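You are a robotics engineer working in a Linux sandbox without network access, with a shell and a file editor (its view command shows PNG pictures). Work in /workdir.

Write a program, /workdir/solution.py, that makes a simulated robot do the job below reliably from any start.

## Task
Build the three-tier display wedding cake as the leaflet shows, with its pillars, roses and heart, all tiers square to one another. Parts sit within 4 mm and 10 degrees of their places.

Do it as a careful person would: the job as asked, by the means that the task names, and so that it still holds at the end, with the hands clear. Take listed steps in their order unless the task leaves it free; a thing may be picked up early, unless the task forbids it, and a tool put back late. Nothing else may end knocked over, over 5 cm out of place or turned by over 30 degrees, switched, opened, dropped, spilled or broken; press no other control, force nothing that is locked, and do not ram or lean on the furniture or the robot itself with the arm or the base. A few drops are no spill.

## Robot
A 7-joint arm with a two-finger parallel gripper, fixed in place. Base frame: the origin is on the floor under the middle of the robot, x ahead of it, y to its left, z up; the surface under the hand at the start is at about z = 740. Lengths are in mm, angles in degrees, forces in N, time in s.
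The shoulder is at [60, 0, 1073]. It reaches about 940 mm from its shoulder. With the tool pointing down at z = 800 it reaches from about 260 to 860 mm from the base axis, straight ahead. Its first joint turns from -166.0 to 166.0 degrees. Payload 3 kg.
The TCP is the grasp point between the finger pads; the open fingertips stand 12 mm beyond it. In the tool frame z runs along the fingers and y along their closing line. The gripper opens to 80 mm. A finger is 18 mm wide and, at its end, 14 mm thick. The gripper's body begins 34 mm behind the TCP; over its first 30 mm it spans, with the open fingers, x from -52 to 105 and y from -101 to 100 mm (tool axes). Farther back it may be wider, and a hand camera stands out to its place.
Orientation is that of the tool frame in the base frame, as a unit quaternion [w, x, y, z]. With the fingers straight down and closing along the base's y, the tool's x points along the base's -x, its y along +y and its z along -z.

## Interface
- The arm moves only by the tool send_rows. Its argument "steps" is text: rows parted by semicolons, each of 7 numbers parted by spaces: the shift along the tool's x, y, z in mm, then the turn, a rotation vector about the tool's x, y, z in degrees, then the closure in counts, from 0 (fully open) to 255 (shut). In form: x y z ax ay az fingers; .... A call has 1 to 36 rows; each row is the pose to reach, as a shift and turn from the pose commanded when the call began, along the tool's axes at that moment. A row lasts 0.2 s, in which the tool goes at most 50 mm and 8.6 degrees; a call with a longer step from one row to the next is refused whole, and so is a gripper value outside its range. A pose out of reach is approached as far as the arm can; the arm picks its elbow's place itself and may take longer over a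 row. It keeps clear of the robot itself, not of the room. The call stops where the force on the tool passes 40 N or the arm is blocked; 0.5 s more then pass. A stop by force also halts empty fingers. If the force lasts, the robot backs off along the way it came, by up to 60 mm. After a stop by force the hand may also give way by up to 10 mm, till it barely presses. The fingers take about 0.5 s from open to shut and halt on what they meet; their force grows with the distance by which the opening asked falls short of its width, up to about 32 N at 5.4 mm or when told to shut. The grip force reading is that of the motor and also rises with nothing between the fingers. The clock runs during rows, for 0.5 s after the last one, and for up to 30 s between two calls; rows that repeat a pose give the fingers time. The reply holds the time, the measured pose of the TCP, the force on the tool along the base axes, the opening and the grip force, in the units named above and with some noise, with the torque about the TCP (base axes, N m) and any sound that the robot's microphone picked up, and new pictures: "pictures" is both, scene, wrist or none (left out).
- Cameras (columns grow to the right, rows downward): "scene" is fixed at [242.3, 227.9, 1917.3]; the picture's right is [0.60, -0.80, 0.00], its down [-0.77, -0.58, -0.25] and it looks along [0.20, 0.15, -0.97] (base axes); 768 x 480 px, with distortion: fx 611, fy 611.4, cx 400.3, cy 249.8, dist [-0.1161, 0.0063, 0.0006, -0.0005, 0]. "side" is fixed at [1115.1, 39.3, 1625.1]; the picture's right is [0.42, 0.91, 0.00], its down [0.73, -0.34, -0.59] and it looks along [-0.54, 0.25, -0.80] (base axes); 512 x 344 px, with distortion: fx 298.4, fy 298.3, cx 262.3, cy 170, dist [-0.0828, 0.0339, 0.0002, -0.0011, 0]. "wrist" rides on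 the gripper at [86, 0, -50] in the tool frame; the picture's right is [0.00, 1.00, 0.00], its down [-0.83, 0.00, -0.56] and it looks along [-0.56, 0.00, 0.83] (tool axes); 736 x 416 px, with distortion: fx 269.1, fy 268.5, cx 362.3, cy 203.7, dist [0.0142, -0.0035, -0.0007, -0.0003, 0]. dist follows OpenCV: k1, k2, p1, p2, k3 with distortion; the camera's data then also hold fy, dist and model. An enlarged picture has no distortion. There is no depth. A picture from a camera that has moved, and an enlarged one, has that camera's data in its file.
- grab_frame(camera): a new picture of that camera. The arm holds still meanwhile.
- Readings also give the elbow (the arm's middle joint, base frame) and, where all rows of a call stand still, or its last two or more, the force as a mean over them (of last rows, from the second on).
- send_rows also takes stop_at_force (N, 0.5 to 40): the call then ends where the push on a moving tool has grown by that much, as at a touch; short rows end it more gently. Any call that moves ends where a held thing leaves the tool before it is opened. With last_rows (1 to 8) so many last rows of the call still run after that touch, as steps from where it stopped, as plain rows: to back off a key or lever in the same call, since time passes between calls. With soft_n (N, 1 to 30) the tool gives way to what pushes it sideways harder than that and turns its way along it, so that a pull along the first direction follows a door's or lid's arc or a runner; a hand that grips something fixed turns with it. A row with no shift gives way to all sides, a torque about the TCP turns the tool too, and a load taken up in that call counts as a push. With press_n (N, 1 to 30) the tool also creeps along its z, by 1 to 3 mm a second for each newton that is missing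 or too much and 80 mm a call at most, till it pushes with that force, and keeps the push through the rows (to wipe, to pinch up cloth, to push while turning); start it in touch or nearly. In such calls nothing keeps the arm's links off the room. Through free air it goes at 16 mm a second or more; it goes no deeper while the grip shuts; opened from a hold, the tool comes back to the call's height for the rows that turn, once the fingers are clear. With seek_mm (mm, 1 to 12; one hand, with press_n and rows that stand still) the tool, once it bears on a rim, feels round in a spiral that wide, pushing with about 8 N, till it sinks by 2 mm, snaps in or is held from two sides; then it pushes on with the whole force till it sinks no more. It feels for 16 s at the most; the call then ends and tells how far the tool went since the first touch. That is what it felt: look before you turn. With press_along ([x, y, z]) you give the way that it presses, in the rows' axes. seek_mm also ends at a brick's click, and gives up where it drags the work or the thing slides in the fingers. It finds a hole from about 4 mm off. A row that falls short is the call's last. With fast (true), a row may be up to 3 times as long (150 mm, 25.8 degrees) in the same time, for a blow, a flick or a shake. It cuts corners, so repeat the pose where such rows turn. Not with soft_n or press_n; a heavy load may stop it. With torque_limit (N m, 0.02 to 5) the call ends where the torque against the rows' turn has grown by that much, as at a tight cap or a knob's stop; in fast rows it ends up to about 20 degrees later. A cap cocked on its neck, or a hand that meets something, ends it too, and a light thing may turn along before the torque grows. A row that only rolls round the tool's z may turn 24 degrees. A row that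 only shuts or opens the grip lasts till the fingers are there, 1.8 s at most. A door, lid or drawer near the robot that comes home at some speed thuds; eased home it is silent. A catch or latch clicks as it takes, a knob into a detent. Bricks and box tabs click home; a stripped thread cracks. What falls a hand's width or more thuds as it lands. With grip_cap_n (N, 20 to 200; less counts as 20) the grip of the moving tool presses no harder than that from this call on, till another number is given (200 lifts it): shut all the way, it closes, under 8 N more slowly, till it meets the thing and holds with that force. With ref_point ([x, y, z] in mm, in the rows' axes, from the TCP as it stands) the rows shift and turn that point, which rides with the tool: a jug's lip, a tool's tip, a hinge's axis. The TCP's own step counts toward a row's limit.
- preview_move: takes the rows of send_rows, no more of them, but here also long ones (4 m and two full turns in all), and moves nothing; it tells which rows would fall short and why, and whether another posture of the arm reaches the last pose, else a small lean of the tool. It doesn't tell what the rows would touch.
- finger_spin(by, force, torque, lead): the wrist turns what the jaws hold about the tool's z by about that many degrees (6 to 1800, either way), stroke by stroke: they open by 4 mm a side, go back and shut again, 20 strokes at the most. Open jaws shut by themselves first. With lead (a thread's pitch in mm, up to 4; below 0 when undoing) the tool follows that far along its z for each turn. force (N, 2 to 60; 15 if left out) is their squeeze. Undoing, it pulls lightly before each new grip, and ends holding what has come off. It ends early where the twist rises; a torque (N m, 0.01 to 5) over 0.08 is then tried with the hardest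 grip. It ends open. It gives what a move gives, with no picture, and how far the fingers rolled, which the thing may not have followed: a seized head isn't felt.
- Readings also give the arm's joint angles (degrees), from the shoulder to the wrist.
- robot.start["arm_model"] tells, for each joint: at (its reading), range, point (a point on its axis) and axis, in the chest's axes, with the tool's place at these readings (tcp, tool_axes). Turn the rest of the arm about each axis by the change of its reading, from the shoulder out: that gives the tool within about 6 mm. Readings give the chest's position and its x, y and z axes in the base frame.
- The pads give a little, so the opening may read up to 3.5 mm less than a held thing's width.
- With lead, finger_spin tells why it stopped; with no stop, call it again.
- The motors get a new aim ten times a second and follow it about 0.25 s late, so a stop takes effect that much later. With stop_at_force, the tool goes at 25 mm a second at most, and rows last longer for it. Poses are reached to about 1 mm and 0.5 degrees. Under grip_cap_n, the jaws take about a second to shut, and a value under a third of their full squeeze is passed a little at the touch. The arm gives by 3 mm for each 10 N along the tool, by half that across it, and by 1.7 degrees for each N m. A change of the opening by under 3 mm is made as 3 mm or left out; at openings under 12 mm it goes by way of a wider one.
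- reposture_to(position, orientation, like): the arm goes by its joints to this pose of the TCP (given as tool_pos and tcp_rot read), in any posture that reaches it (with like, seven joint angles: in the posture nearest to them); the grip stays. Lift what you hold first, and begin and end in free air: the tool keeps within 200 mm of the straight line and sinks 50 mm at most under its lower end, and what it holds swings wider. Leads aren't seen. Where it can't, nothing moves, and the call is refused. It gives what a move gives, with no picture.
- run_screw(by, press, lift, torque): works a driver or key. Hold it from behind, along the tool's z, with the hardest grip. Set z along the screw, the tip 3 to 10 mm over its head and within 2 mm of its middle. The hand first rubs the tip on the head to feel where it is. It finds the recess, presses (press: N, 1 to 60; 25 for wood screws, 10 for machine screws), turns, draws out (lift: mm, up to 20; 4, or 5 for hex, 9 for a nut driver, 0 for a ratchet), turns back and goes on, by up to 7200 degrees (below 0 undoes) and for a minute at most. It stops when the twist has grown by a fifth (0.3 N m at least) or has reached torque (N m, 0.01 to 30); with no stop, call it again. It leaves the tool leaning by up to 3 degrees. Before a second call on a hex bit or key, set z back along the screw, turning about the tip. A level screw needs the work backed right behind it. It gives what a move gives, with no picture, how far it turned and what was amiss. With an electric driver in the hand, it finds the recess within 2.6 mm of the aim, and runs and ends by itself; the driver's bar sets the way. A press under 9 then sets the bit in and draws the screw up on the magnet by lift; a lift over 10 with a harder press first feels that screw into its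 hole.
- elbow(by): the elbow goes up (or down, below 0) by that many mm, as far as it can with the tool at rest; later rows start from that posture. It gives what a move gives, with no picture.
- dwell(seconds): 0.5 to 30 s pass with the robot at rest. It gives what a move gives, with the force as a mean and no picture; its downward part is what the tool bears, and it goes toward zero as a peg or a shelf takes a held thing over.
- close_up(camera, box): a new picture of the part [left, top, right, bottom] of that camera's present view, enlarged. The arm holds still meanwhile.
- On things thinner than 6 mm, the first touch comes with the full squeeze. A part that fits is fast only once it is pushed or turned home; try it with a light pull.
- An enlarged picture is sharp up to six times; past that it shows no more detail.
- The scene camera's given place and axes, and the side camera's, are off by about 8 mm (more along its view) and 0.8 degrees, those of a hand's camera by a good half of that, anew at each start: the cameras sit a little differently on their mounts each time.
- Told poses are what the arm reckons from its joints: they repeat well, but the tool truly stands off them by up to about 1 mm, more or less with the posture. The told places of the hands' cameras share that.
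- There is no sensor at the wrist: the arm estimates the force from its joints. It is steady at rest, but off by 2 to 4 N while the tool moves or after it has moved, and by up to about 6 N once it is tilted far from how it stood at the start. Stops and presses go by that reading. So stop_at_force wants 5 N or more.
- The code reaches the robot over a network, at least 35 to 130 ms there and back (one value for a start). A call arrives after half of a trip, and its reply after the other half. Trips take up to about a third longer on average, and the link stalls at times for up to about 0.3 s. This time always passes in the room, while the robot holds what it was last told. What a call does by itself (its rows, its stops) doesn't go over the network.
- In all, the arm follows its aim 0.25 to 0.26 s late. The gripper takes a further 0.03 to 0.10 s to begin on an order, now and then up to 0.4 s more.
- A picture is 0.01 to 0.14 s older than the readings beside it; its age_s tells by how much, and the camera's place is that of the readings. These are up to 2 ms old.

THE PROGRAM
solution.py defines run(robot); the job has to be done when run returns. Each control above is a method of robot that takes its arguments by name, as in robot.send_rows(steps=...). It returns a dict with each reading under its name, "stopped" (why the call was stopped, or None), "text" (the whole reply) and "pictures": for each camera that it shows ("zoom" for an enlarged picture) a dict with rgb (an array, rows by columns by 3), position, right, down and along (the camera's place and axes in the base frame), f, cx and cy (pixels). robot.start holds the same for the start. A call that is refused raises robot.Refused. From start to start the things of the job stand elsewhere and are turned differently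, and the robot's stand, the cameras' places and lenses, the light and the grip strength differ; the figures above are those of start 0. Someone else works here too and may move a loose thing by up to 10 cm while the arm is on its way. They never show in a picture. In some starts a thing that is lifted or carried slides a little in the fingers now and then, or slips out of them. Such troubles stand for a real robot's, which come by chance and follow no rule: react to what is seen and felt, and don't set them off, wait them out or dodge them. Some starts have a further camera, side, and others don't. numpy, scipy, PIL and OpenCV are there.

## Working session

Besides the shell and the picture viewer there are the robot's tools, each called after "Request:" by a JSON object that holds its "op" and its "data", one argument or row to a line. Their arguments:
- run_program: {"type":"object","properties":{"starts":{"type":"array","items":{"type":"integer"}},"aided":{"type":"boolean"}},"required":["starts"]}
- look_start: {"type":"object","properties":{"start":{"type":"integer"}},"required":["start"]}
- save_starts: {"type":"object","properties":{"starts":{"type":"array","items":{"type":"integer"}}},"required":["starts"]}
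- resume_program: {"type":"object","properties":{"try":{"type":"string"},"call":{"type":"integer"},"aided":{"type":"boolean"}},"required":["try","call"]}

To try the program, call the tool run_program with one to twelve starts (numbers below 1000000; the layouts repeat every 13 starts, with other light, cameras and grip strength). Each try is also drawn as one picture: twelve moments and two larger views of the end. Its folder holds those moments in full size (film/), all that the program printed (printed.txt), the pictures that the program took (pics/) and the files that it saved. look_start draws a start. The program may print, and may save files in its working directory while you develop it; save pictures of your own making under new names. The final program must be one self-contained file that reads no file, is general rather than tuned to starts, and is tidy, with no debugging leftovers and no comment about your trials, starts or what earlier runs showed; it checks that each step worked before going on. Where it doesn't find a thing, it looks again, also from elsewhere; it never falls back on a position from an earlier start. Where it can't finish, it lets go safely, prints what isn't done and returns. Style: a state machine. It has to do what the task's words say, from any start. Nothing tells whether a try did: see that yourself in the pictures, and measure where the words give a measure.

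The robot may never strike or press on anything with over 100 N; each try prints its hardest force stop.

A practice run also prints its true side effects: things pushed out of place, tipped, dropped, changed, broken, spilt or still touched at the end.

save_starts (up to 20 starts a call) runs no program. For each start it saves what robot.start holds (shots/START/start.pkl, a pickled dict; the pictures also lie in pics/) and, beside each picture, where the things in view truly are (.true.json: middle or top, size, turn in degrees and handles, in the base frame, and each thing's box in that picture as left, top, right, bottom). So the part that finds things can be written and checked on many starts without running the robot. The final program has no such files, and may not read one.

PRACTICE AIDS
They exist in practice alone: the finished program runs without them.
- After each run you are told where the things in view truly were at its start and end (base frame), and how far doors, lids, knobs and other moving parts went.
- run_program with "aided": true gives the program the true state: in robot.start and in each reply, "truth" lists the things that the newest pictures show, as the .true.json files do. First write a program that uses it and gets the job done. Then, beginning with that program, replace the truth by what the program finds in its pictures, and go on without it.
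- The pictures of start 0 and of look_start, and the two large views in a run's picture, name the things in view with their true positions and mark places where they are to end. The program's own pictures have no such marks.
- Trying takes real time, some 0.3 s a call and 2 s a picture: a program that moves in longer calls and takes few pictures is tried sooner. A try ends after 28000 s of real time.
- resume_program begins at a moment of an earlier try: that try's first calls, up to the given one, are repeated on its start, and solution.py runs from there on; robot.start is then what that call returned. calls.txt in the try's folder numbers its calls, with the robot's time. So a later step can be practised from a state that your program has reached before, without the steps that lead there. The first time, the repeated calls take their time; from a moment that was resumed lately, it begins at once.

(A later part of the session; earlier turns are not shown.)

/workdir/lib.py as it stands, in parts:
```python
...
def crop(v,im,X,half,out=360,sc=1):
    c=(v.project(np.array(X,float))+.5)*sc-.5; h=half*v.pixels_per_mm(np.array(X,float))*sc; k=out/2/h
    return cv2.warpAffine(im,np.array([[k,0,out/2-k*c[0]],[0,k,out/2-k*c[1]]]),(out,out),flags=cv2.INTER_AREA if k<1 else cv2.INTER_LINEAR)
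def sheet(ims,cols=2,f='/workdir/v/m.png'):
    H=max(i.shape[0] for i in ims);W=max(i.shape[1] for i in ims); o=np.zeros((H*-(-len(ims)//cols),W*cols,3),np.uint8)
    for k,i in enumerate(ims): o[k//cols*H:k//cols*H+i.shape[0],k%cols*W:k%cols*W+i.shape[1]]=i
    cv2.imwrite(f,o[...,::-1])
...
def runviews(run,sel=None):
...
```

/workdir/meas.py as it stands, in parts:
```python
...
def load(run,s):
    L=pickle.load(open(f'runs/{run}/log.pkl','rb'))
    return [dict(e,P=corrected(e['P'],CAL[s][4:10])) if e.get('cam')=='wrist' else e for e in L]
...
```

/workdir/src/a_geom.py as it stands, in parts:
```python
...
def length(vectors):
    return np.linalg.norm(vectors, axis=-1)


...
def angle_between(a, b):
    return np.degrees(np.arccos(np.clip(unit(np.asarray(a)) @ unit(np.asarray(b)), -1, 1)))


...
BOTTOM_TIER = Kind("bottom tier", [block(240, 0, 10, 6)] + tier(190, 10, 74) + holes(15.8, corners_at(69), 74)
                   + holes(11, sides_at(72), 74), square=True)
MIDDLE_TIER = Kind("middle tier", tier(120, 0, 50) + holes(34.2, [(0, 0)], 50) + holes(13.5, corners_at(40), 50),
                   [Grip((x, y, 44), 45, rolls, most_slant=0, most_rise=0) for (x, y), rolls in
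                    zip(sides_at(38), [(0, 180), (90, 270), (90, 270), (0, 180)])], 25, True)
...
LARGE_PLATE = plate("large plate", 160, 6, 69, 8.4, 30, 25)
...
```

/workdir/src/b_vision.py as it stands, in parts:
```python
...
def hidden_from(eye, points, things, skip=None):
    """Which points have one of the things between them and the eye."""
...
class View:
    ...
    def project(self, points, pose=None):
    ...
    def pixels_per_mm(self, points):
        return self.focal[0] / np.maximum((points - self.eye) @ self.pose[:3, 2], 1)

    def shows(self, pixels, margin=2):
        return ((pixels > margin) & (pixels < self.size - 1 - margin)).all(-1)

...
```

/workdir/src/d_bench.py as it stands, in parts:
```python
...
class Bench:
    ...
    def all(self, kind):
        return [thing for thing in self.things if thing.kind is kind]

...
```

Request:
{"op": "run_program", "data": {
  "starts": [16,2,15,20,9,11,12,10]
}}

```text
start 16: the program ran to its end; ended at 1826 s after 901 calls; force stops 0; side effects: none; picture: runs/026_start16/film.png
truly, at the start (base frame, mm): bottom tier middle [355.0, 475.0, 777.0], turned -49.0 degrees; small sugar rose middle [-21.0, 626.0, 773.0], turned -40.0 degrees; long pillar middle [103.0, 773.0, 795.0], turned -40.0 degrees; short pillar middle [62.0, 724.0, 790.0], turned -40.0 degrees; small sugar rose middle [28.0, 585.0, 773.0], turned -40.0 degrees; long pillar middle [152.0, 732.0, 795.0], turned -40.0 degrees; short pillar middle [111.0, 683.0, 790.0], turned -40.0 degrees; small sugar rose middle [77.0, 544.0, 773.0], turned -40.0 degrees; long pillar middle [201.0, 690.0, 795.0], turned -40.0 degrees; short pillar middle [160.0, 642.0, 790.0], turned -40.0 degrees; small sugar rose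 middle [126.0, 502.0, 773.0], turned -40.0 degrees; long pillar middle [250.0, 649.0, 795.0], turned -40.0 degrees; short pillar middle [209.0, 600.0, 790.0], turned -40.0 degrees; large separator plate middle [676.0, 250.0, 763.0], turned 47.0 degrees; middle tier middle [424.0, 208.0, 773.0], turned 48.0 degrees; large sugar rose middle [60.0, 642.0, 779.0], turned -40.0 degrees
truly, at the end (base frame, mm): bottom tier middle [355.0, 475.0, 777.0], turned -49.0 degrees; small sugar rose middle [300.0, 428.0, 815.0], turned -74.0 degrees; long pillar middle [362.0, 573.0, 837.0], turned -68.0 degrees; short pillar middle [358.0, 533.0, 950.0], turned -72.0 degrees; small sugar rose middle [308.0, 529.0, 815.0], turned -51.0 degrees; long pillar middle [452.0, 468.0, 837.0], turned -74.0 degrees; short pillar middle [298.0, 481.0, 950.0], turned -70.0 degrees; small sugar rose middle [409.0, 523.0, 815.0], turned -65.0 degrees; long pillar middle [257.0, 482.0, 837.0], turned -56.0 degrees; short pillar middle [351.0, 421.0, 950.0], turned -57.0 degrees; small sugar rose middle [402.0, 421.0, 815.0], turned -59.0 degrees; long pillar middle [347.0, 378.0, 837.0], turned -68.0 degrees; short pillar middle [411.0, 473.0, 950.0], turned -66.0 degrees; large separator plate middle [355.0, 476.0, 891.0], turned 41.0 degrees; middle tier middle [355.0, 476.0, 907.0], turned 41.0 degrees; large sugar rose middle [355.0, 477.0, 939.0], turned -109.0 degrees
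DROP long pillar 10 15 [328. 653. 913.]
carry: the arm was stopped on its way
DROP large rose 12 19 [254. 608. 982.]
carry: the arm was stopped on its way
DROP small plate 22 24 [ 354.  475. 1023.]
carry: the arm was stopped on its way
DROP heart 12 21 [ 384.  607. 1035.]
carry: the arm was stopped on its way
The cake is built.

start 2: the program ran to its end; ended at 1551 s after 837 calls; force stops 0; side effects: none; picture: runs/026_start2/film.png
truly, at the start (base frame, mm): bottom tier middle [559.0, 413.0, 777.0], turned -36.0 degrees; small sugar rose middle [101.0, 662.0, 757.0], turned 47.0 degrees; long pillar middle [339.0, 723.0, 795.0], turned -45.0 degrees; short pillar middle [294.0, 677.0, 790.0], turned -45.0 degrees; small sugar rose middle [249.0, 542.0, 773.0], turned -45.0 degrees; long pillar middle [385.0, 677.0, 795.0], turned -45.0 degrees; short pillar middle [339.0, 632.0, 790.0], turned -45.0 degrees; small sugar rose middle [294.0, 496.0, 773.0], turned -45.0 degrees; long pillar middle [430.0, 632.0, 795.0], turned -45.0 degrees; short pillar middle [385.0, 587.0, 790.0], turned -45.0 degrees; small sugar rose middle [339.0, 451.0, 773.0], turned -45.0 degrees; long pillar middle [475.0, 587.0, 795.0], turned -45.0 degrees; short pillar middle [430.0, 542.0, 790.0], turned -45.0 degrees; large separator plate middle [868.0, 180.0, 763.0], turned -109.0 degrees; middle tier middle [624.0, 150.0, 773.0], turned -42.0 degrees; large sugar rose middle [285.0, 596.0, 779.0], turned -45.0 degrees
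truly, at the end (base frame, mm): bottom tier middle [559.0, 413.0, 777.0], turned -36.0 degrees; small sugar rose middle [617.0, 370.0, 815.0], turned 159.0 degrees; long pillar middle [573.0, 316.0, 837.0], turned -21.0 degrees; short pillar middle [503.0, 404.0, 950.0], turned -62.0 degrees; small sugar rose middle [601.0, 471.0, 815.0], turned -60.0 degrees; long pillar middle [462.0, 398.0, 837.0], turned -64.0 degrees; short pillar middle [551.0, 468.0, 950.0], turned -68.0 degrees; small sugar rose middle [500.0, 456.0, 815.0], turned -73.0 degrees; long pillar middle [544.0, 509.0, 837.0], turned -63.0 degrees; short pillar middle [615.0, 420.0, 950.0], turned -59.0 degrees; small sugar rose middle [516.0, 355.0, 815.0], turned -56.0 degrees; long pillar middle [655.0, 428.0, 837.0], turned -87.0 degrees; short pillar middle [567.0, 356.0, 950.0], turned -107.0 degrees; large separator plate middle [559.0, 413.0, 891.0], turned -126.0 degrees; middle tier middle [559.0, 412.0, 907.0], turned -37.0 degrees; large sugar rose middle [559.0, 412.0, 939.0], turned 42.0 degrees
DROP top tier 2 10 [792. 359. 813.]
carry: the arm was stopped on its way
DROP long pillar 8 17 [403. 557. 936.]
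carry: the arm was stopped on its way
DROP large rose 13 19 [487. 526. 984.]
carry: the arm was stopped on its way
DROP short pillar 6 16 [404. 604. 924.]
carry: the arm was stopped on its way
The cake is built.

start 15: the program ran to its end; ended at 2061 s after 1003 calls; force stops 0; side effects: none; picture: runs/026_start15/film.png
truly, at the start (base frame, mm): bottom tier middle [559.0, 413.0, 777.0], turned -36.0 degrees; small sugar rose middle [101.0, 662.0, 757.0], turned 47.0 degrees; long pillar middle [339.0, 723.0, 795.0], turned -45.0 degrees; short pillar middle [294.0, 677.0, 790.0], turned -45.0 degrees; small sugar rose middle [249.0, 542.0, 773.0], turned -45.0 degrees; long pillar middle [385.0, 677.0, 795.0], turned -45.0 degrees; short pillar middle [339.0, 632.0, 790.0], turned -45.0 degrees; small sugar rose middle [294.0, 496.0, 773.0], turned -45.0 degrees; long pillar middle [430.0, 632.0, 795.0], turned -45.0 degrees; short pillar middle [385.0, 587.0, 790.0], turned -45.0 degrees; small sugar rose middle [339.0, 451.0, 773.0], turned -45.0 degrees; long pillar middle [475.0, 587.0, 795.0], turned -45.0 degrees; short pillar middle [430.0, 542.0, 790.0], turned -45.0 degrees; large separator plate middle [868.0, 180.0, 763.0], turned -109.0 degrees; middle tier middle [624.0, 150.0, 773.0], turned -42.0 degrees; large sugar rose middle [285.0, 596.0, 779.0], turned -45.0 degrees
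truly, at the end (base frame, mm): bottom tier middle [559.0, 413.0, 777.0], turned -36.0 degrees; small sugar rose middle [616.0, 370.0, 815.0], turned 158.0 degrees; long pillar middle [462.0, 398.0, 837.0], turned -69.0 degrees; short pillar middle [291.0, 680.0, 790.0], turned -45.0 degrees; small sugar rose middle [601.0, 471.0, 815.0], turned -64.0 degrees; long pillar middle [543.0, 509.0, 837.0], turned -64.0 degrees; short pillar middle [336.0, 635.0, 790.0], turned -45.0 degrees; small sugar rose middle [500.0, 455.0, 815.0], turned -67.0 degrees; long pillar middle [655.0, 427.0, 837.0], turned -68.0 degrees; short pillar middle [382.0, 590.0, 790.0], turned -45.0 degrees; small sugar rose middle [515.0, 355.0, 815.0], turned -41.0 degrees; long pillar middle [573.0, 316.0, 837.0], turned -104.0 degrees; short pillar middle [427.0, 545.0, 790.0], turned -47.0 degrees; large separator plate middle [558.0, 413.0, 891.0], turned -126.0 degrees; middle tier middle [558.0, 413.0, 907.0], turned -36.0 degrees; large sugar rose middle [453.0, 495.0, 772.0], turned -40.0 degrees
DROP middle tier 5 17 [654. 259. 874.]
carry: the arm was stopped on its way
DROP large rose 12 19 [470. 554. 983.]
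carry: the arm was stopped on its way
locate: no way to take the large rose
locate: no way to take the large rose
locate: no way to take the large rose
locate: no way to take the large rose
locate: no way to take the large rose
locate: no way to take the large rose
locate: no way to take the large rose
Not done: large rose, short pillar, small plate, top tier, heart

start 20: the program ran to its end; ended at 918 s after 499 calls; force stops 0; side effects: none; picture: runs/026_start20/film.png
truly, at the start (base frame, mm): bottom tier middle [456.0, 435.0, 777.0], turned -45.0 degrees; small sugar rose middle [105.0, 634.0, 773.0], turned -46.0 degrees; long pillar middle [242.0, 768.0, 795.0], turned -46.0 degrees; short pillar middle [196.0, 723.0, 790.0], turned -46.0 degrees; small sugar rose middle [150.0, 588.0, 773.0], turned -46.0 degrees; long pillar middle [287.0, 722.0, 795.0], turned -46.0 degrees; short pillar middle [241.0, 677.0, 790.0], turned -46.0 degrees; small sugar rose middle [81.0, 785.0, 757.0], turned 51.0 degrees; long pillar middle [332.0, 676.0, 795.0], turned -46.0 degrees; short pillar middle [286.0, 632.0, 790.0], turned -46.0 degrees; small sugar rose middle [274.0, 456.0, 756.0], turned -134.0 degrees; long pillar middle [376.0, 631.0, 795.0], turned -46.0 degrees; short pillar middle [331.0, 586.0, 790.0], turned -46.0 degrees; large separator plate middle [803.0, 202.0, 763.0], turned -44.0 degrees; middle tier middle [540.0, 217.0, 773.0], turned -72.0 degrees; large sugar rose middle [186.0, 642.0, 779.0], turned -46.0 degrees
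truly, at the end (base frame, mm): bottom tier middle [456.0, 435.0, 777.0], turned -45.0 degrees; small sugar rose middle [507.0, 486.0, 815.0], turned -77.0 degrees; long pillar middle [456.0, 532.0, 837.0], turned -78.0 degrees; short pillar middle [196.0, 723.0, 790.0], turned -46.0 degrees; small sugar rose middle [405.0, 486.0, 815.0], turned -64.0 degrees; long pillar middle [358.0, 435.0, 837.0], turned -77.0 degrees; short pillar middle [241.0, 677.0, 790.0], turned -46.0 degrees; small sugar rose middle [405.0, 384.0, 815.0], turned 151.0 degrees; long pillar middle [456.0, 337.0, 837.0], turned -78.0 degrees; short pillar middle [286.0, 632.0, 790.0], turned -46.0 degrees; small sugar rose middle [507.0, 384.0, 815.0], turned 60.0 degrees; long pillar middle [554.0, 434.0, 837.0], turned -56.0 degrees; short pillar middle [331.0, 586.0, 790.0], turned -46.0 degrees; large separator plate middle [740.0, 294.0, 786.0], turned -42.0 degrees; middle tier middle [540.0, 217.0, 773.0], turned -72.0 degrees; large sugar rose middle [186.0, 642.0, 779.0], turned -46.0 degrees
DROP large plate 6 18 [731. 295. 852.]
carry: the arm was stopped on its way
locate: no way to take the large plate
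locate: no way to take the large plate
locate: no way to take the large plate
locate: no way to take the large plate
locate: no way to take the large plate
locate: no way to take the large plate
locate: no way to take the large plate
locate: no way to take the large plate
Not done: large plate, middle tier, large rose, short pillar, small plate, top tier, heart

start 9: the program ran to its end; ended at 1493 s after 789 calls; force stops 0; side effects: none; picture: runs/026_start9/film.png
truly, at the start (base frame, mm): bottom tier middle [385.0, 364.0, 777.0], turned -45.0 degrees; small sugar rose middle [251.0, 432.0, 756.0], turned -135.0 degrees; long pillar middle [170.0, 690.0, 795.0], turned -48.0 degrees; short pillar middle [123.0, 646.0, 790.0], turned -48.0 degrees; small sugar rose middle [71.0, 513.0, 773.0], turned -48.0 degrees; long pillar middle [213.0, 642.0, 795.0], turned -48.0 degrees; short pillar middle [166.0, 599.0, 790.0], turned -48.0 degrees; small sugar rose middle [-26.0, 634.0, 761.0], turned -106.0 degrees; long pillar middle [256.0, 595.0, 795.0], turned -48.0 degrees; short pillar middle [209.0, 552.0, 790.0], turned -48.0 degrees; small sugar rose middle [157.0, 418.0, 773.0], turned -48.0 degrees; long pillar middle [299.0, 547.0, 795.0], turned -48.0 degrees; short pillar middle [252.0, 504.0, 790.0], turned -48.0 degrees; large separator plate middle [717.0, 136.0, 763.0], turned -178.0 degrees; middle tier middle [429.0, 89.0, 773.0], turned -139.0 degrees; large sugar rose middle [109.0, 566.0, 779.0], turned -48.0 degrees
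truly, at the end (base frame, mm): bottom tier middle [385.0, 364.0, 777.0], turned -45.0 degrees; small sugar rose middle [436.0, 314.0, 815.0], turned -52.0 degrees; long pillar middle [386.0, 266.0, 837.0], turned -96.0 degrees; short pillar middle [384.0, 419.0, 950.0], turned -81.0 degrees; small sugar rose middle [436.0, 414.0, 815.0], turned -58.0 degrees; short pillar middle [328.0, 363.0, 950.0], turned -83.0 degrees; small sugar rose middle [335.0, 415.0, 815.0], turned -151.0 degrees; long pillar middle [288.0, 365.0, 837.0], turned -77.0 degrees; short pillar middle [441.0, 363.0, 950.0], turned -69.0 degrees; small sugar rose middle [334.0, 313.0, 815.0], turned -70.0 degrees; long pillar middle [483.0, 364.0, 837.0], turned -84.0 degrees; short pillar middle [384.0, 306.0, 950.0], turned -75.0 degrees; large separator plate middle [385.0, 363.0, 891.0], turned -135.0 degrees; middle tier middle [384.0, 363.0, 907.0], turned -135.0 degrees; large sugar rose middle [384.0, 363.0, 939.0], turned -22.0 degrees; small separator plate middle [383.0, 363.0, 994.0], turned 135.0 degrees
DROP middle tier 1 15 [476.  90. 837.]
carry: the arm was stopped on its way
DROP short pillar 8 19 [348. 599. 901.]
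carry: the arm was stopped on its way
DROP top tier 7 18 [560. 376. 912.]
carry: the arm was stopped on its way
locate: the top tier is no longer where it was
choose: no top tier was found
choose: no top tier was found
choose: no top tier was found
locate: the top tier is no longer where it was
choose: no top tier was found
Not done: top tier, heart

start 11: the program ran to its end; ended at 1427 s after 736 calls; force stops 0; side effects: none; picture: runs/026_start11/film.png
truly, at the start (base frame, mm): bottom tier middle [483.0, 416.0, 777.0], turned -46.0 degrees; small sugar rose middle [112.0, 629.0, 772.0], turned -44.0 degrees; long pillar middle [282.0, 729.0, 795.0], turned -49.0 degrees; short pillar middle [234.0, 687.0, 790.0], turned -49.0 degrees; small sugar rose middle [180.0, 555.0, 773.0], turned -49.0 degrees; long pillar middle [325.0, 681.0, 795.0], turned -49.0 degrees; short pillar middle [277.0, 639.0, 790.0], turned -49.0 degrees; small sugar rose middle [131.0, 447.0, 762.0], turned -159.0 degrees; long pillar middle [367.0, 633.0, 795.0], turned -49.0 degrees; short pillar middle [319.0, 591.0, 790.0], turned -49.0 degrees; small sugar rose middle [146.0, 777.0, 756.0], turned 41.0 degrees; long pillar middle [409.0, 585.0, 795.0], turned -49.0 degrees; short pillar middle [361.0, 543.0, 790.0], turned -49.0 degrees; large separator plate middle [813.0, 149.0, 763.0], turned -46.0 degrees; middle tier middle [572.0, 122.0, 773.0], turned 14.0 degrees; large sugar rose middle [220.0, 607.0, 779.0], turned -49.0 degrees
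truly, at the end (base frame, mm): bottom tier middle [483.0, 416.0, 777.0], turned -46.0 degrees; small sugar rose middle [535.0, 466.0, 815.0], turned -112.0 degrees; long pillar middle [485.0, 513.0, 837.0], turned -83.0 degrees; short pillar middle [483.0, 473.0, 950.0], turned -103.0 degrees; small sugar rose middle [432.0, 468.0, 815.0], turned -53.0 degrees; long pillar middle [385.0, 418.0, 837.0], turned -65.0 degrees; short pillar middle [425.0, 418.0, 950.0], turned -68.0 degrees; small sugar rose middle [532.0, 364.0, 815.0], turned 106.0 degrees; long pillar middle [480.0, 318.0, 837.0], turned -82.0 degrees; short pillar middle [538.0, 414.0, 950.0], turned -62.0 degrees; small sugar rose middle [431.0, 366.0, 815.0], turned -122.0 degrees; long pillar middle [580.0, 413.0, 837.0], turned -105.0 degrees; short pillar middle [480.0, 359.0, 950.0], turned 14.0 degrees; large separator plate middle [483.0, 416.0, 891.0], turned -47.0 degrees; middle tier middle [482.0, 416.0, 907.0], turned 44.0 degrees; large sugar rose middle [482.0, 416.0, 939.0], turned -26.0 degrees
DROP long pillar 13 14 [485. 514. 912.]
carry: the arm was stopped on its way
DROP short pillar 18 19 [ 484.  474. 1014.]
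carry: the arm was stopped on its way
DROP small plate 17 25 [ 630.  490. 1023.]
carry: the arm was stopped on its way
choose: no small plate was found
choose: no small plate was found
choose: no small plate was found
choose: no small plate was found
choose: no small plate was found
choose: no small plate was found
Not done: small plate, top tier, heart

start 12: the program ran to its end; ended at 2127 s after 1026 calls; force stops 0; side effects: none; picture: runs/026_start12/film.png
truly, at the start (base frame, mm): bottom tier middle [519.0, 408.0, 777.0], turned 45.0 degrees; small sugar rose middle [262.0, 410.0, 773.0], turned 54.0 degrees; long pillar middle [281.0, 726.0, 795.0], turned -47.0 degrees; short pillar middle [234.0, 683.0, 790.0], turned -47.0 degrees; small sugar rose middle [183.0, 549.0, 773.0], turned -47.0 degrees; long pillar middle [324.0, 679.0, 795.0], turned -47.0 degrees; short pillar middle [277.0, 636.0, 790.0], turned -47.0 degrees; small sugar rose middle [52.0, 689.0, 757.0], turned 43.0 degrees; long pillar middle [367.0, 632.0, 795.0], turned -47.0 degrees; short pillar middle [320.0, 589.0, 790.0], turned -47.0 degrees; small sugar rose middle [359.0, 448.0, 761.0], turned 48.0 degrees; long pillar middle [411.0, 585.0, 795.0], turned -47.0 degrees; short pillar middle [364.0, 542.0, 790.0], turned -47.0 degrees; large separator plate middle [805.0, 151.0, 763.0], turned -45.0 degrees; middle tier middle [568.0, 154.0, 773.0], turned -45.0 degrees; large sugar rose middle [221.0, 602.0, 779.0], turned -47.0 degrees
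truly, at the end (base frame, mm): bottom tier middle [519.0, 408.0, 777.0], turned 45.0 degrees; small sugar rose middle [468.0, 459.0, 815.0], turned 48.0 degrees; long pillar middle [520.0, 506.0, 837.0], turned -79.0 degrees; short pillar middle [592.0, 554.0, 754.0], turned 155.0 degrees; small sugar rose middle [569.0, 357.0, 815.0], turned -72.0 degrees; long pillar middle [421.0, 409.0, 837.0], turned -67.0 degrees; short pillar middle [518.0, 464.0, 950.0], turned -70.0 degrees; small sugar rose middle [468.0, 358.0, 815.0], turned 119.0 degrees; long pillar middle [518.0, 310.0, 837.0], turned -72.0 degrees; short pillar middle [462.0, 407.0, 950.0], turned -57.0 degrees; small sugar rose middle [570.0, 459.0, 815.0], turned -121.0 degrees; long pillar middle [616.0, 408.0, 837.0], turned -67.0 degrees; short pillar middle [518.0, 351.0, 950.0], turned -69.0 degrees; large separator plate middle [519.0, 408.0, 891.0], turned -45.0 degrees; middle tier middle [518.0, 408.0, 907.0], turned -45.0 degrees; large sugar rose middle [518.0, 408.0, 939.0], turned -132.0 degrees
DROP long pillar 4 15 [363. 710. 883.]
carry: the arm was stopped on its way
DROP large rose 5 19 [300. 592. 880.]
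carry: the arm was stopped on its way
DROP short pillar 16 19 [ 548.  492. 1012.]
carry: the arm was stopped on its way
locate: no way to take the short pillar
locate: no way to take the short pillar
locate: no way to take the short pillar
locate: no way to take the short pillar
locate: no way to take the short pillar
locate: no way to take the short pillar
Not done: short pillar, small plate, top tier, heart

start 10: the program ran to its end; ended at 1325 s after 751 calls; force stops 0; side effects: none; picture: runs/026_start10/film.png
truly, at the start (base frame, mm): bottom tier middle [521.0, 442.0, 777.0], turned -47.0 degrees; small sugar rose middle [85.0, 659.0, 761.0], turned 99.0 degrees; long pillar middle [274.0, 761.0, 795.0], turned -36.0 degrees; short pillar middle [236.0, 710.0, 790.0], turned -36.0 degrees; small sugar rose middle [212.0, 569.0, 773.0], turned -36.0 degrees; long pillar middle [326.0, 723.0, 795.0], turned -36.0 degrees; short pillar middle [288.0, 672.0, 790.0], turned -36.0 degrees; small sugar rose middle [263.0, 531.0, 773.0], turned -36.0 degrees; long pillar middle [377.0, 685.0, 795.0], turned -36.0 degrees; short pillar middle [339.0, 634.0, 790.0], turned -36.0 degrees; small sugar rose middle [315.0, 493.0, 773.0], turned -36.0 degrees; long pillar middle [429.0, 647.0, 795.0], turned -36.0 degrees; short pillar middle [391.0, 596.0, 790.0], turned -36.0 degrees; large separator plate middle [835.0, 190.0, 763.0], turned -45.0 degrees; middle tier middle [597.0, 223.0, 773.0], turned 39.0 degrees; large sugar rose middle [239.0, 628.0, 779.0], turned -36.0 degrees
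truly, at the end (base frame, mm): bottom tier middle [521.0, 442.0, 777.0], turned -47.0 degrees; small sugar rose middle [570.0, 390.0, 815.0], turned 62.0 degrees; long pillar middle [525.0, 540.0, 837.0], turned -57.0 degrees; short pillar middle [523.0, 498.0, 950.0], turned -63.0 degrees; small sugar rose middle [471.0, 495.0, 815.0], turned -62.0 degrees; long pillar middle [423.0, 445.0, 837.0], turned -59.0 degrees; short pillar middle [464.0, 443.0, 950.0], turned -55.0 degrees; small sugar rose middle [573.0, 490.0, 815.0], turned -60.0 degrees; long pillar middle [517.0, 344.0, 837.0], turned -72.0 degrees; short pillar middle [578.0, 440.0, 950.0], turned -53.0 degrees; small sugar rose middle [468.0, 392.0, 815.0], turned -29.0 degrees; long pillar middle [618.0, 439.0, 837.0], turned -64.0 degrees; short pillar middle [519.0, 385.0, 950.0], turned -45.0 degrees; large separator plate middle [521.0, 443.0, 891.0], turned -47.0 degrees; middle tier middle [521.0, 442.0, 907.0], turned 43.0 degrees; large sugar rose middle [521.0, 442.0, 939.0], turned -28.0 degrees
lift: the small rose did not come up
DROP long pillar 15 16 [525. 540. 914.]
carry: the arm was stopped on its way
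DROP small plate 6 23 [780. 219. 818.]
carry: the arm was stopped on its way
DROP top tier 5 19 [776. 345. 855.]
carry: the arm was stopped on its way
carry: the arm was stopped on its way
DROP heart 15 17 [ 524.  444. 1091.]
carry: the arm was stopped on its way
The cake is built.
```

```bash
cd /workdir && cat > t.py <<'EOF'
from lib import *
ims=[]
for run,X in [('026_start15',(453,495,772)),('026_start20',(740,294,786)),('026_start9',(560,376,770)),('026_start11',(640,500,770)),('026_start12',(592,554,754))]:
    LOG=pickle.load(open(f'runs/{run}/log.pkl','rb')); n=len(LOG['views'])
    vs,_=runviews(run,range(n-18,n)); X=np.array(X,float)
    cake=[t for t in vs[-1].things if t.kind in (BOTTOM_TIER,LARGE_PLATE,MIDDLE_TIER)]
    vs=[v for v in vs if v.shows(v.project(X),40) and (run.endswith('20') or not hidden_from(v.eye,X[None]+(0,0,10),cake+v.hand)[0])]
    vs.sort(key=lambda v:v.pixels_per_mm(X)>2.5)
    pick=[]
    for v in sorted(vs,key=lambda v:length(v.eye-X)):
        if all(angle_between(v.eye-X,w.eye-X)>15 for w in pick): pick.append(v)
    for k in range(2): ims.append(crop(pick[k],pick[k].rgb,X,140,300) if k<len(pick) else np.zeros((300,300,3),np.uint8))
sheet(ims,4)
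EOF
python3 t.py; for r in 15 20 12; do grep "== locate" runs/026_start$r/debug.txt | tail -1; done; grep -E "locate ,|find_large" runs/026_start9/debug.txt | tail -8 | cut -c1-150
```

```text
[995 v330 cpu358] == locate <large rose [458.67 500.42 773.28] yaw 76.0 tilt 100.7>
[492 v156 cpu119] == locate <large plate [458.95 407.95 782.41] yaw -44.9 tilt 1.6>
[1018 v307 cpu348] == locate <short pillar [583.8  538.44 756.96] yaw -81.7 tilt 98.5>
[697 v195 cpu143] find_large , top tier, [v189, v190, v191, v192, v193, v194] -> True
[705 v198 cpu144] locate , <top tier [575.93 394.55 744.55] yaw -29.1 tilt 7.1> -> False
[720 v204 cpu147] find_large , top tier, [v198, v199, v200, v201, v202, v203] -> False
[735 v210 cpu151] find_large , top tier, [v204, v205, v206, v207, v208, v209] -> False
[750 v216 cpu155] find_large , top tier, [v210, v211, v212, v213, v214, v215] -> False
[765 v222 cpu158] find_large , top tier, [v216, v217, v218, v219, v220, v221] -> True
[771 v225 cpu158] locate , <top tier [576.23 395.47 743.81] yaw -28.3 tilt 5.7> -> False
[788 v231 cpu162] find_large , top tier, [v225, v226, v227, v228, v229, v230] -> False
```

View /workdir/v/m.png

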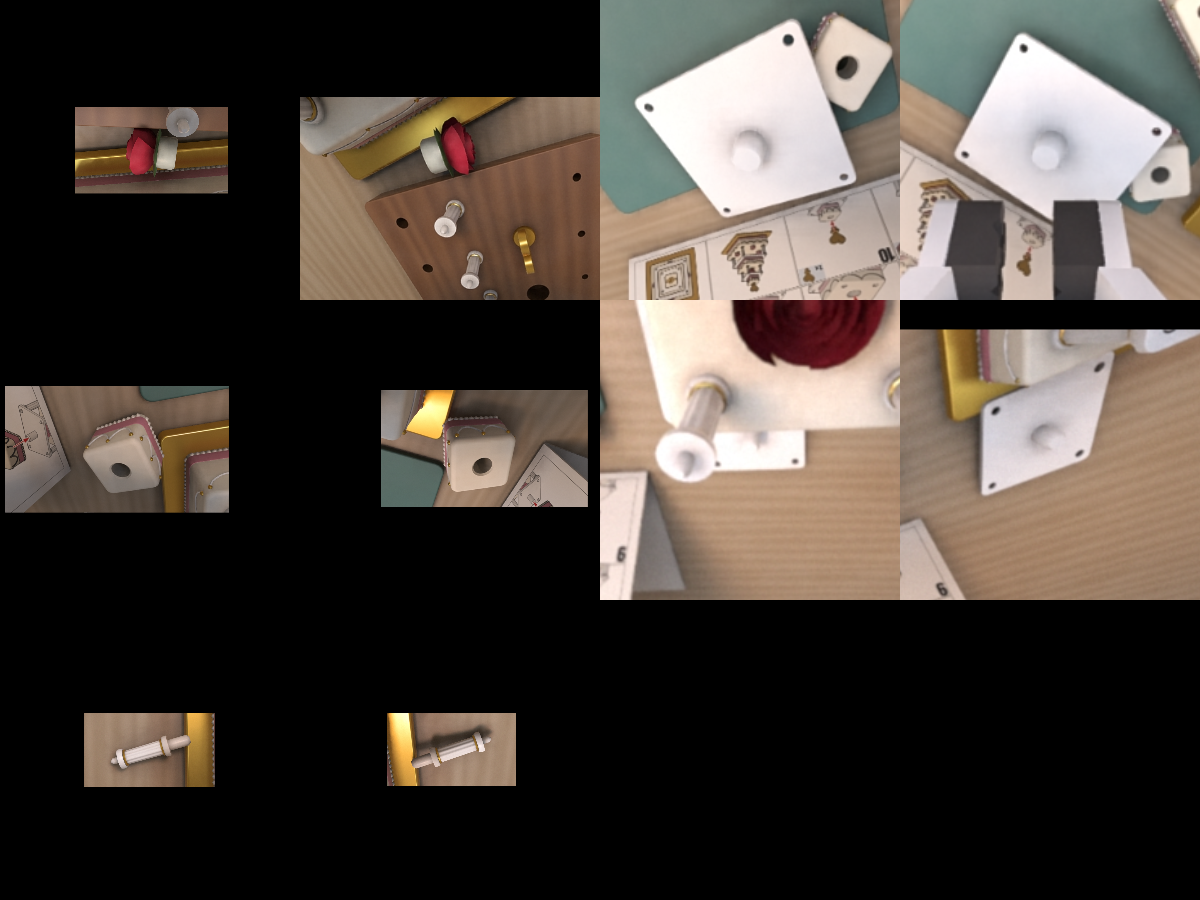

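```bash
cd /workdir && ls && wc -l src/*.py && cat mk.sh && cat src/f_job.py
```

```text
cal.pkl
cal0.py
cal1.py
dev
dg.sh
dims.py
ed.py
ends.py
ev.sh
lib.py
m2.py
m3.py
meas.py
mk.sh
mkres.py
mont.py
pics
rackdata.py
rosedata.py
runs
shots
sm.py
solution.py
src
start0
summ.py
t.py
t2.py
t3.py
t4.py
t5.py
tabledata.py
v
world.py
   376 src/a_geom.py
   313 src/b_vision.py
   248 src/c_arm.py
   460 src/d_bench.py
   229 src/e_plan.py
   317 src/f_job.py
  1943 total
#!/bin/sh
cd /workdir; cat src/*.py > solution.py; for f in "$@"; do cat dev/$f.py >> solution.py; done; python3 -c "import solution"


# ------------------------------------------------------------------- the state machine

TOUCH = 7               # the push that counts as a touch
MOST_TROUBLES = 60
MOST_TRIES = 30         # grasps in a row that bring no part onto the cake
AT_REST = np.array([430, 60, 1200, 0, 0, 0])
NUDGES = (0, 0, 4, -4)  # shifts along the camera's line of sight, tried in turn where a part won't go in


class State(Enum):
    SURVEY = auto()       # find everything on the table
    FORESEE = auto()      # find a later part that the growing cake would put out of reach
    CHOOSE = auto()       # pick the next part of the leaflet's current step
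    LOCATE = auto()       # measure that part and plan its grasp
    APPROACH = auto()     # hover over it and look once more
    DRAG = auto()         # drag it out of a corner
    GRASP = auto()
    LIFT = auto()         # lift it and measure how it is held
    CARRY = auto()
    SET_DOWN = auto()
    RELEASE = auto()
    VERIFY = auto()       # see where the part has come to rest
    REVIEW = auto()       # check a finished step before the next covers it
    RECOVER = auto()
    GIVE_UP = auto()
    FINISH = auto()
    DONE = auto()


class Builder:
    """Each state is a method of the same name that gives the next state."""

    def __init__(self, robot):
        self.robot, self.arm = robot, Arm(robot)
        self.bench = Bench(robot, self.arm)
        self.part = self.pick = self.placing = None
        self.target = None          # the pose of the placing's seat, as last seen
        self.settled_hold = None    # the part's pose in the tool frame, as of the grasp or the last slide
        self.early = False          # whether the part is only being brought nearer, before its turn
        self.stocked = False        # whether everything has been looked for
        self.reviewed = 0           # how many of the leaflet's steps are done and checked
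        self.surveys = self.troubles = self.troubles_in_hand = 0
        self.failures = Counter()

    def run(self):
        state = State.SURVEY
        while state is not State.DONE:
            try:
                state = getattr(self, state.name.lower())()
            except (Trouble, self.robot.Refused) as trouble:
                print(f"{state.name.lower()}: {trouble}")
                self.troubles += 1
                if state is State.GIVE_UP:
                    break
                state = State.RECOVER if self.troubles < MOST_TROUBLES else State.GIVE_UP
        undone = [kind.name for kind, _, _ in STEPS[self.reviewed:]]
        print("Not done: " + ", ".join(undone) if undone else "The cake is built.")

    # ---- the held part

    @property
    def hold(self):
        return self.bench.load.pose

    def check_grip(self):
        if not -5 < self.arm.opening - self.pick.grip.width < 3:
            raise Trouble(f"the {self.part.kind.name} is not in the fingers")

    def measure_hold(self, view):
        """Fits the held part in a view.  It may have slid, or swung about the closing line."""
        self.check_grip()
        tool, best = self.arm.pose, (0.3, None)
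        for slide, swung in product((0, 6, 12), (0, -12, 12, -25, 25)):
            guess = shift(z=-slide) @ tool @ turn(y=swung) @ self.settled_hold
            pose, share = fit(Thing(self.part.kind, guess), [view], [], (0.4, 1, 1, 1, 2, 1), (5, 3, 1.5, 0.8), tool)
            best = max(best, (np.nan_to_num(share) - slide / 150 - abs(swung) / 80, pose), key=FIRST)
            if best[0] > 0.6:
                break
        if best[1] is not None:
            self.bench.load.pose = inverse(tool) @ best[1]
            if length((self.hold - self.settled_hold)[:3, 3]) > 2.5:
                self.settled_hold = self.hold

    def aim(self):
        """The tool's pose that brings the part, as it is held now, to its place."""
        part = self.placing.tool @ self.hold
        if self.placing.seat is None:
            return shift(z=self.placing.floor - transform(part, self.part.kind.corners)[:, 2].min()) @ self.placing.tool
        if self.part.kind.square:
            return nearest_quarter(self.target, part) @ inverse(self.hold)
        return placed(swing(part[:3, 2], self.target[:3, 2]) @ part, self.target[:3, 3]) @ inverse(self.hold)

    def height_left(self):
        return (self.arm.pose - self.aim())[2, 3]

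    def ease_in(self):
        """Helps a part on that has stopped on the rim or in the mouth of its seat.  The hand gives way
        toward the middle at each stop, so each push starts from where the last one ended."""
        before = self.part.kind.depth - 2.5
        if before < self.height_left() < before + 6:
            self.arm.seek()
        while 2.5 < self.height_left() < before:
            before = self.height_left() - 0.5
            self.arm.rise(-before - 4, 1.5, stop_at_force=2 * TOUCH)
        self.check_grip()

    # ---- states

    def survey(self):
        bench, steps = self.bench, STEPS[self.reviewed:][:1] if self.stocked else STEPS
        if bench.calibrated:
            views = [view for k in (0, 1) for view in bench.take_overviews(*OVERVIEWS[(self.surveys + k) % len(OVERVIEWS)])]
        else:
            views = bench.start_survey()
        self.surveys += 1
        bench.check_large(views)
        if bench.load:
            return State.CARRY
        if any(kind.colours for kind, _, _ in steps):
            bench.check_small(views, steps)
        self.stocked |= self.surveys > 2 or all(bench.all(kind) for kind in LARGE)
        return State.FORESEE if self.stocked else State.SURVEY

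    def foresee(self):
        bench = self.bench
        for part in (thing for kind, _, _ in STEPS[self.reviewed + 1:] for thing in bench.all(kind)):
            if not (part.seat or self.failures[part] > 2
                    or Planner(bench, part, to_come=bench.cake_before(part.kind)).any_pick(part)):
                if Planner(bench, part).any_pick(part):
                    self.part, self.early = part, True
                    return State.LOCATE
        return State.CHOOSE

    def choose(self):
        kind, _, points = STEPS[self.reviewed]
        parts = [thing for thing in self.bench.all(kind) if not thing.built_in]
        if len(self.bench.all(kind)) - len(parts) >= len(points):
            return State.REVIEW
        if not parts:
            raise Trouble(f"no {kind.name} was found")
        self.part = min(parts, key=lambda thing: (self.failures[thing], thing.seat is not None, tilt(thing.pose) < 20))
        self.early = False
        return State.LOCATE

    def locate(self):
        bench, part = self.bench, self.part
        if (not part.seat or self.failures[part]) and not bench.locate(part):
            raise Trouble(f"the {part.kind.name} is no longer where it was")
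        self.failures[part] += 1
        planner = Planner(bench, part)
        self.pick = planner.any_pick(part) if self.early else planner.best_pick(part)
        mishaps = sum(length(pose[:3, 3] - part.middle) < 50 for pose in bench.mishaps)
        if not part.seat and (self.pick is None or mishaps % 4 == 3):
            self.pick = planner.best_drag(part) or self.pick
        if self.pick is None:
            raise Trouble(f"no way to take the {part.kind.name}")
        bench.tries[manner(self.pick.grip, part.pose)] += 1
        return State.APPROACH if sum(bench.tries.values()) < MOST_TRIES else State.GIVE_UP

    def approach(self):
        bench, part, before = self.bench, self.part, self.part.pose
        self.arm.open_to(self.pick.grip.width + SPARE_OPENING)
        if not bench.travel(shift(z=HOVER) @ self.pick.tool):
            raise Trouble(f"no free way to the {part.kind.name}")
        there = bench.confirm(part, [bench.close_up(part)], SEATED if part.seat else (1.5, 1.5, 0.5, 1, 1, 1.5))
        correction = part.pose @ inverse(before)
        if there is False or length(transform(correction, part.middle) - part.middle) > 4:
            raise Trouble(f"the {part.kind.name} has moved")
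        self.pick.tool = correction @ self.pick.tool if part.kind.square else \
            shift(*transform(correction, self.pick.tool[:3, 3]) - self.pick.tool[:3, 3]) @ self.pick.tool
        self.pick.part = correction @ self.pick.part
        bench.mishaps.append(self.pick.tool)
        if not self.arm.glide(shift(z=HOVER - 15) @ self.pick.tool, 4.5, stop_at_force=2 * TOUCH):
            raise Trouble("the fingers met something")
        return State.GRASP if self.pick.drag is None else State.DRAG

    def drag(self):
        arm, part = self.arm, self.part
        arm.glide(shift(z=-6) @ self.pick.tool, 2, stop_at_force=TOUCH)
        arm.rise(-1.5)
        arm.glide(shift(*self.pick.drag) @ arm.pose, 4, stop_at_force=3 * TOUCH)
        arm.rise(HOVER, 5, stop_at_force=2 * TOUCH)
        self.bench.things.remove(part)
        self.part = part.kind.colours and self.bench.inspect(part.kind, part.middle + self.pick.drag / 2)
        return State.LOCATE if self.part else State.SURVEY

    def grasp(self):
        arm, grip = self.arm, self.pick.grip
        if not arm.glide(self.pick.tool, 4.5, stop_at_force=TOUCH + 2):
            raise Trouble("the fingers met something")
        arm.settle(self.pick.tool)
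        arm.open_to(0)
        self.check_grip()
        hold = inverse(arm.pose) @ self.pick.part
        self.settled_hold = shift(y=-transform(hold, grip.point)[1]) @ hold
        self.bench.load = Thing(self.part.kind, self.settled_hold)
        self.bench.things.remove(self.part)
        self.bench.mishaps.pop()
        self.troubles_in_hand = 0
        return State.LIFT

    def lift(self):
        if not self.arm.rise(self.part.kind.depth + 20, 5, stop_at_force=25):
            raise Trouble(f"the {self.part.kind.name} did not come up")
        self.part.seat = None
        self.measure_hold(self.bench.close_up(self.bench.held))
        return State.CARRY

    def carry(self):
        bench, kind = self.bench, self.part.kind
        planner = Planner(bench, self.part, 0.2, bench.cake_before(kind) if self.early else ())
        aside = 1 if self.early else (0, 0, 1, 2)[self.troubles_in_hand % 4]
        self.placing = planner.best_placing(self.hold, self.pick.grip, aside)
        if self.placing is None:
            raise Trouble(f"no place to put the {kind.name}")
        self.target = self.placing.seat.pose if self.placing.seat else None
        if not bench.travel(shift(z=(kind.depth if self.placing.seat else 0) + 15) @ self.aim()):
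            raise Trouble(f"no free way for the {kind.name}")
        self.check_grip()
        return State.SET_DOWN

    def set_down(self):
        arm, bench, kind, seat = self.arm, self.bench, self.part.kind, self.placing.seat
        depth = kind.depth if seat else 0
        slack = 8 + 10 * self.troubles_in_hand if not seat else depth - 9 if kind.colours else 3
        for nudge in NUDGES:
            views = [bench.close_up(bench.held, 18), bench.picture()]
            self.measure_hold(views[0])
            if seat:
                self.target = bench.sight_seat(seat, views)
            goal = shift(*nudge * turn(z=hand_state(arm.pose)[5])[:3, 0]) @ self.aim()
            if length(rotation_vector(inverse(goal) @ self.placing.tool)) > 6:
                return State.CARRY
            if not arm.glide(shift(z=depth + 4) @ goal, 4, stop_at_force=TOUCH + 3):
                raise Trouble(f"the {kind.name} met something")
            arm.settle(shift(z=depth + 4) @ goal)
            touched = not arm.glide(shift(z=-8 if seat else -14) @ goal, 2, stop_at_force=TOUCH)
            self.check_grip()
            if touched and seat:
                self.ease_in()
            if (touched or not seat) and self.height_left() < slack:
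                return State.RELEASE
            arm.rise(depth + 12 - self.height_left(), 5)
            if not (touched and seat):
                break
        bench.mishaps.append(self.placing.tool)
        raise Trouble(f"the {kind.name} did not come to rest in its place")

    def release(self):
        part, seat = self.part, self.placing.seat
        part.pose, part.seat = self.aim() @ self.hold, seat
        self.arm.open_to(self.pick.grip.width + SPARE_OPENING)
        self.bench.load = None
        self.bench.things.append(part)
        if not self.arm.rise(HOVER, 5, stop_at_force=2 * TOUCH):
            raise Trouble("the fingers caught on something")
        return State.VERIFY

    def verify(self):
        bench, part, seat = self.bench, self.part, self.placing.seat
        if not (seat and bench.confirm(part, [bench.close_up(part)], SEATED) and bench.seat_of(part) is seat):
            if seat:
                bench.confirm(seat.holder, bench.look_round(seat.holder), SEATED if seat.holder.seat else STANDING)
            if not bench.locate(part):
                raise Trouble(f"the {part.kind.name} is not where it was put")
        if part.built_in:
            self.failures[part] = 0
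            bench.tries.clear()
        return State.FORESEE if self.early else State.CHOOSE

    def review(self):
        bench, (kind, holder, _) = self.bench, STEPS[self.reviewed]
        parts, holder = bench.all(kind), bench.one(holder)
        views = bench.look_round(parts[0] if len(parts) == 1 else holder)
        if bench.confirm(holder, views, SEATED if holder.seat else STANDING) is False and not holder.seat:
            raise Trouble(f"the {holder.kind.name} has moved")
        for part in parts:
            if bench.confirm(part, views, SEATED) is False or bench.seat_of(part) is None:
                if not bench.locate(part):
                    raise Trouble(f"a {kind.name} is missing from the cake")
        if all(part.built_in for part in parts):
            self.reviewed += 1
        return State.CHOOSE if self.reviewed < len(STEPS) else State.FINISH

    def recover(self):
        arm, bench = self.arm, self.bench
        if bench.load:
            arm.open_to(0)
            if arm.opening < self.pick.grip.width - 5:
                bench.lose_load()
        if arm.closure == SHUT and not bench.load:
            arm.open_to(arm.opening + SPARE_OPENING)
        self.troubles_in_hand = self.troubles_in_hand + 1 if bench.load else 0
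        arm.rise(HOVER, 5, stop_at_force=25)
        return State.SURVEY if self.troubles_in_hand < 8 else State.GIVE_UP

    def give_up(self):
        arm, bench = self.arm, self.bench
        if bench.load:
            placing = Planner(bench, self.part, 0.2).best_placing(self.hold, self.pick.grip, 2)
            with suppress(Trouble):
                if placing:
                    bench.travel(shift(z=15) @ placing.tool)
            if not arm.rise(TABLE_HEIGHT - 10 - bench.held.corners[:, 2].min(), 5, stop_at_force=TOUCH):
                arm.open_to(self.pick.grip.width + SPARE_OPENING)
        arm.rise(HOVER + 40, 5, stop_at_force=25)
        return State.DONE

    def finish(self):
        self.bench.travel(hand_pose(AT_REST))
        return State.DONE


def run(robot):
    Builder(robot).run()
```

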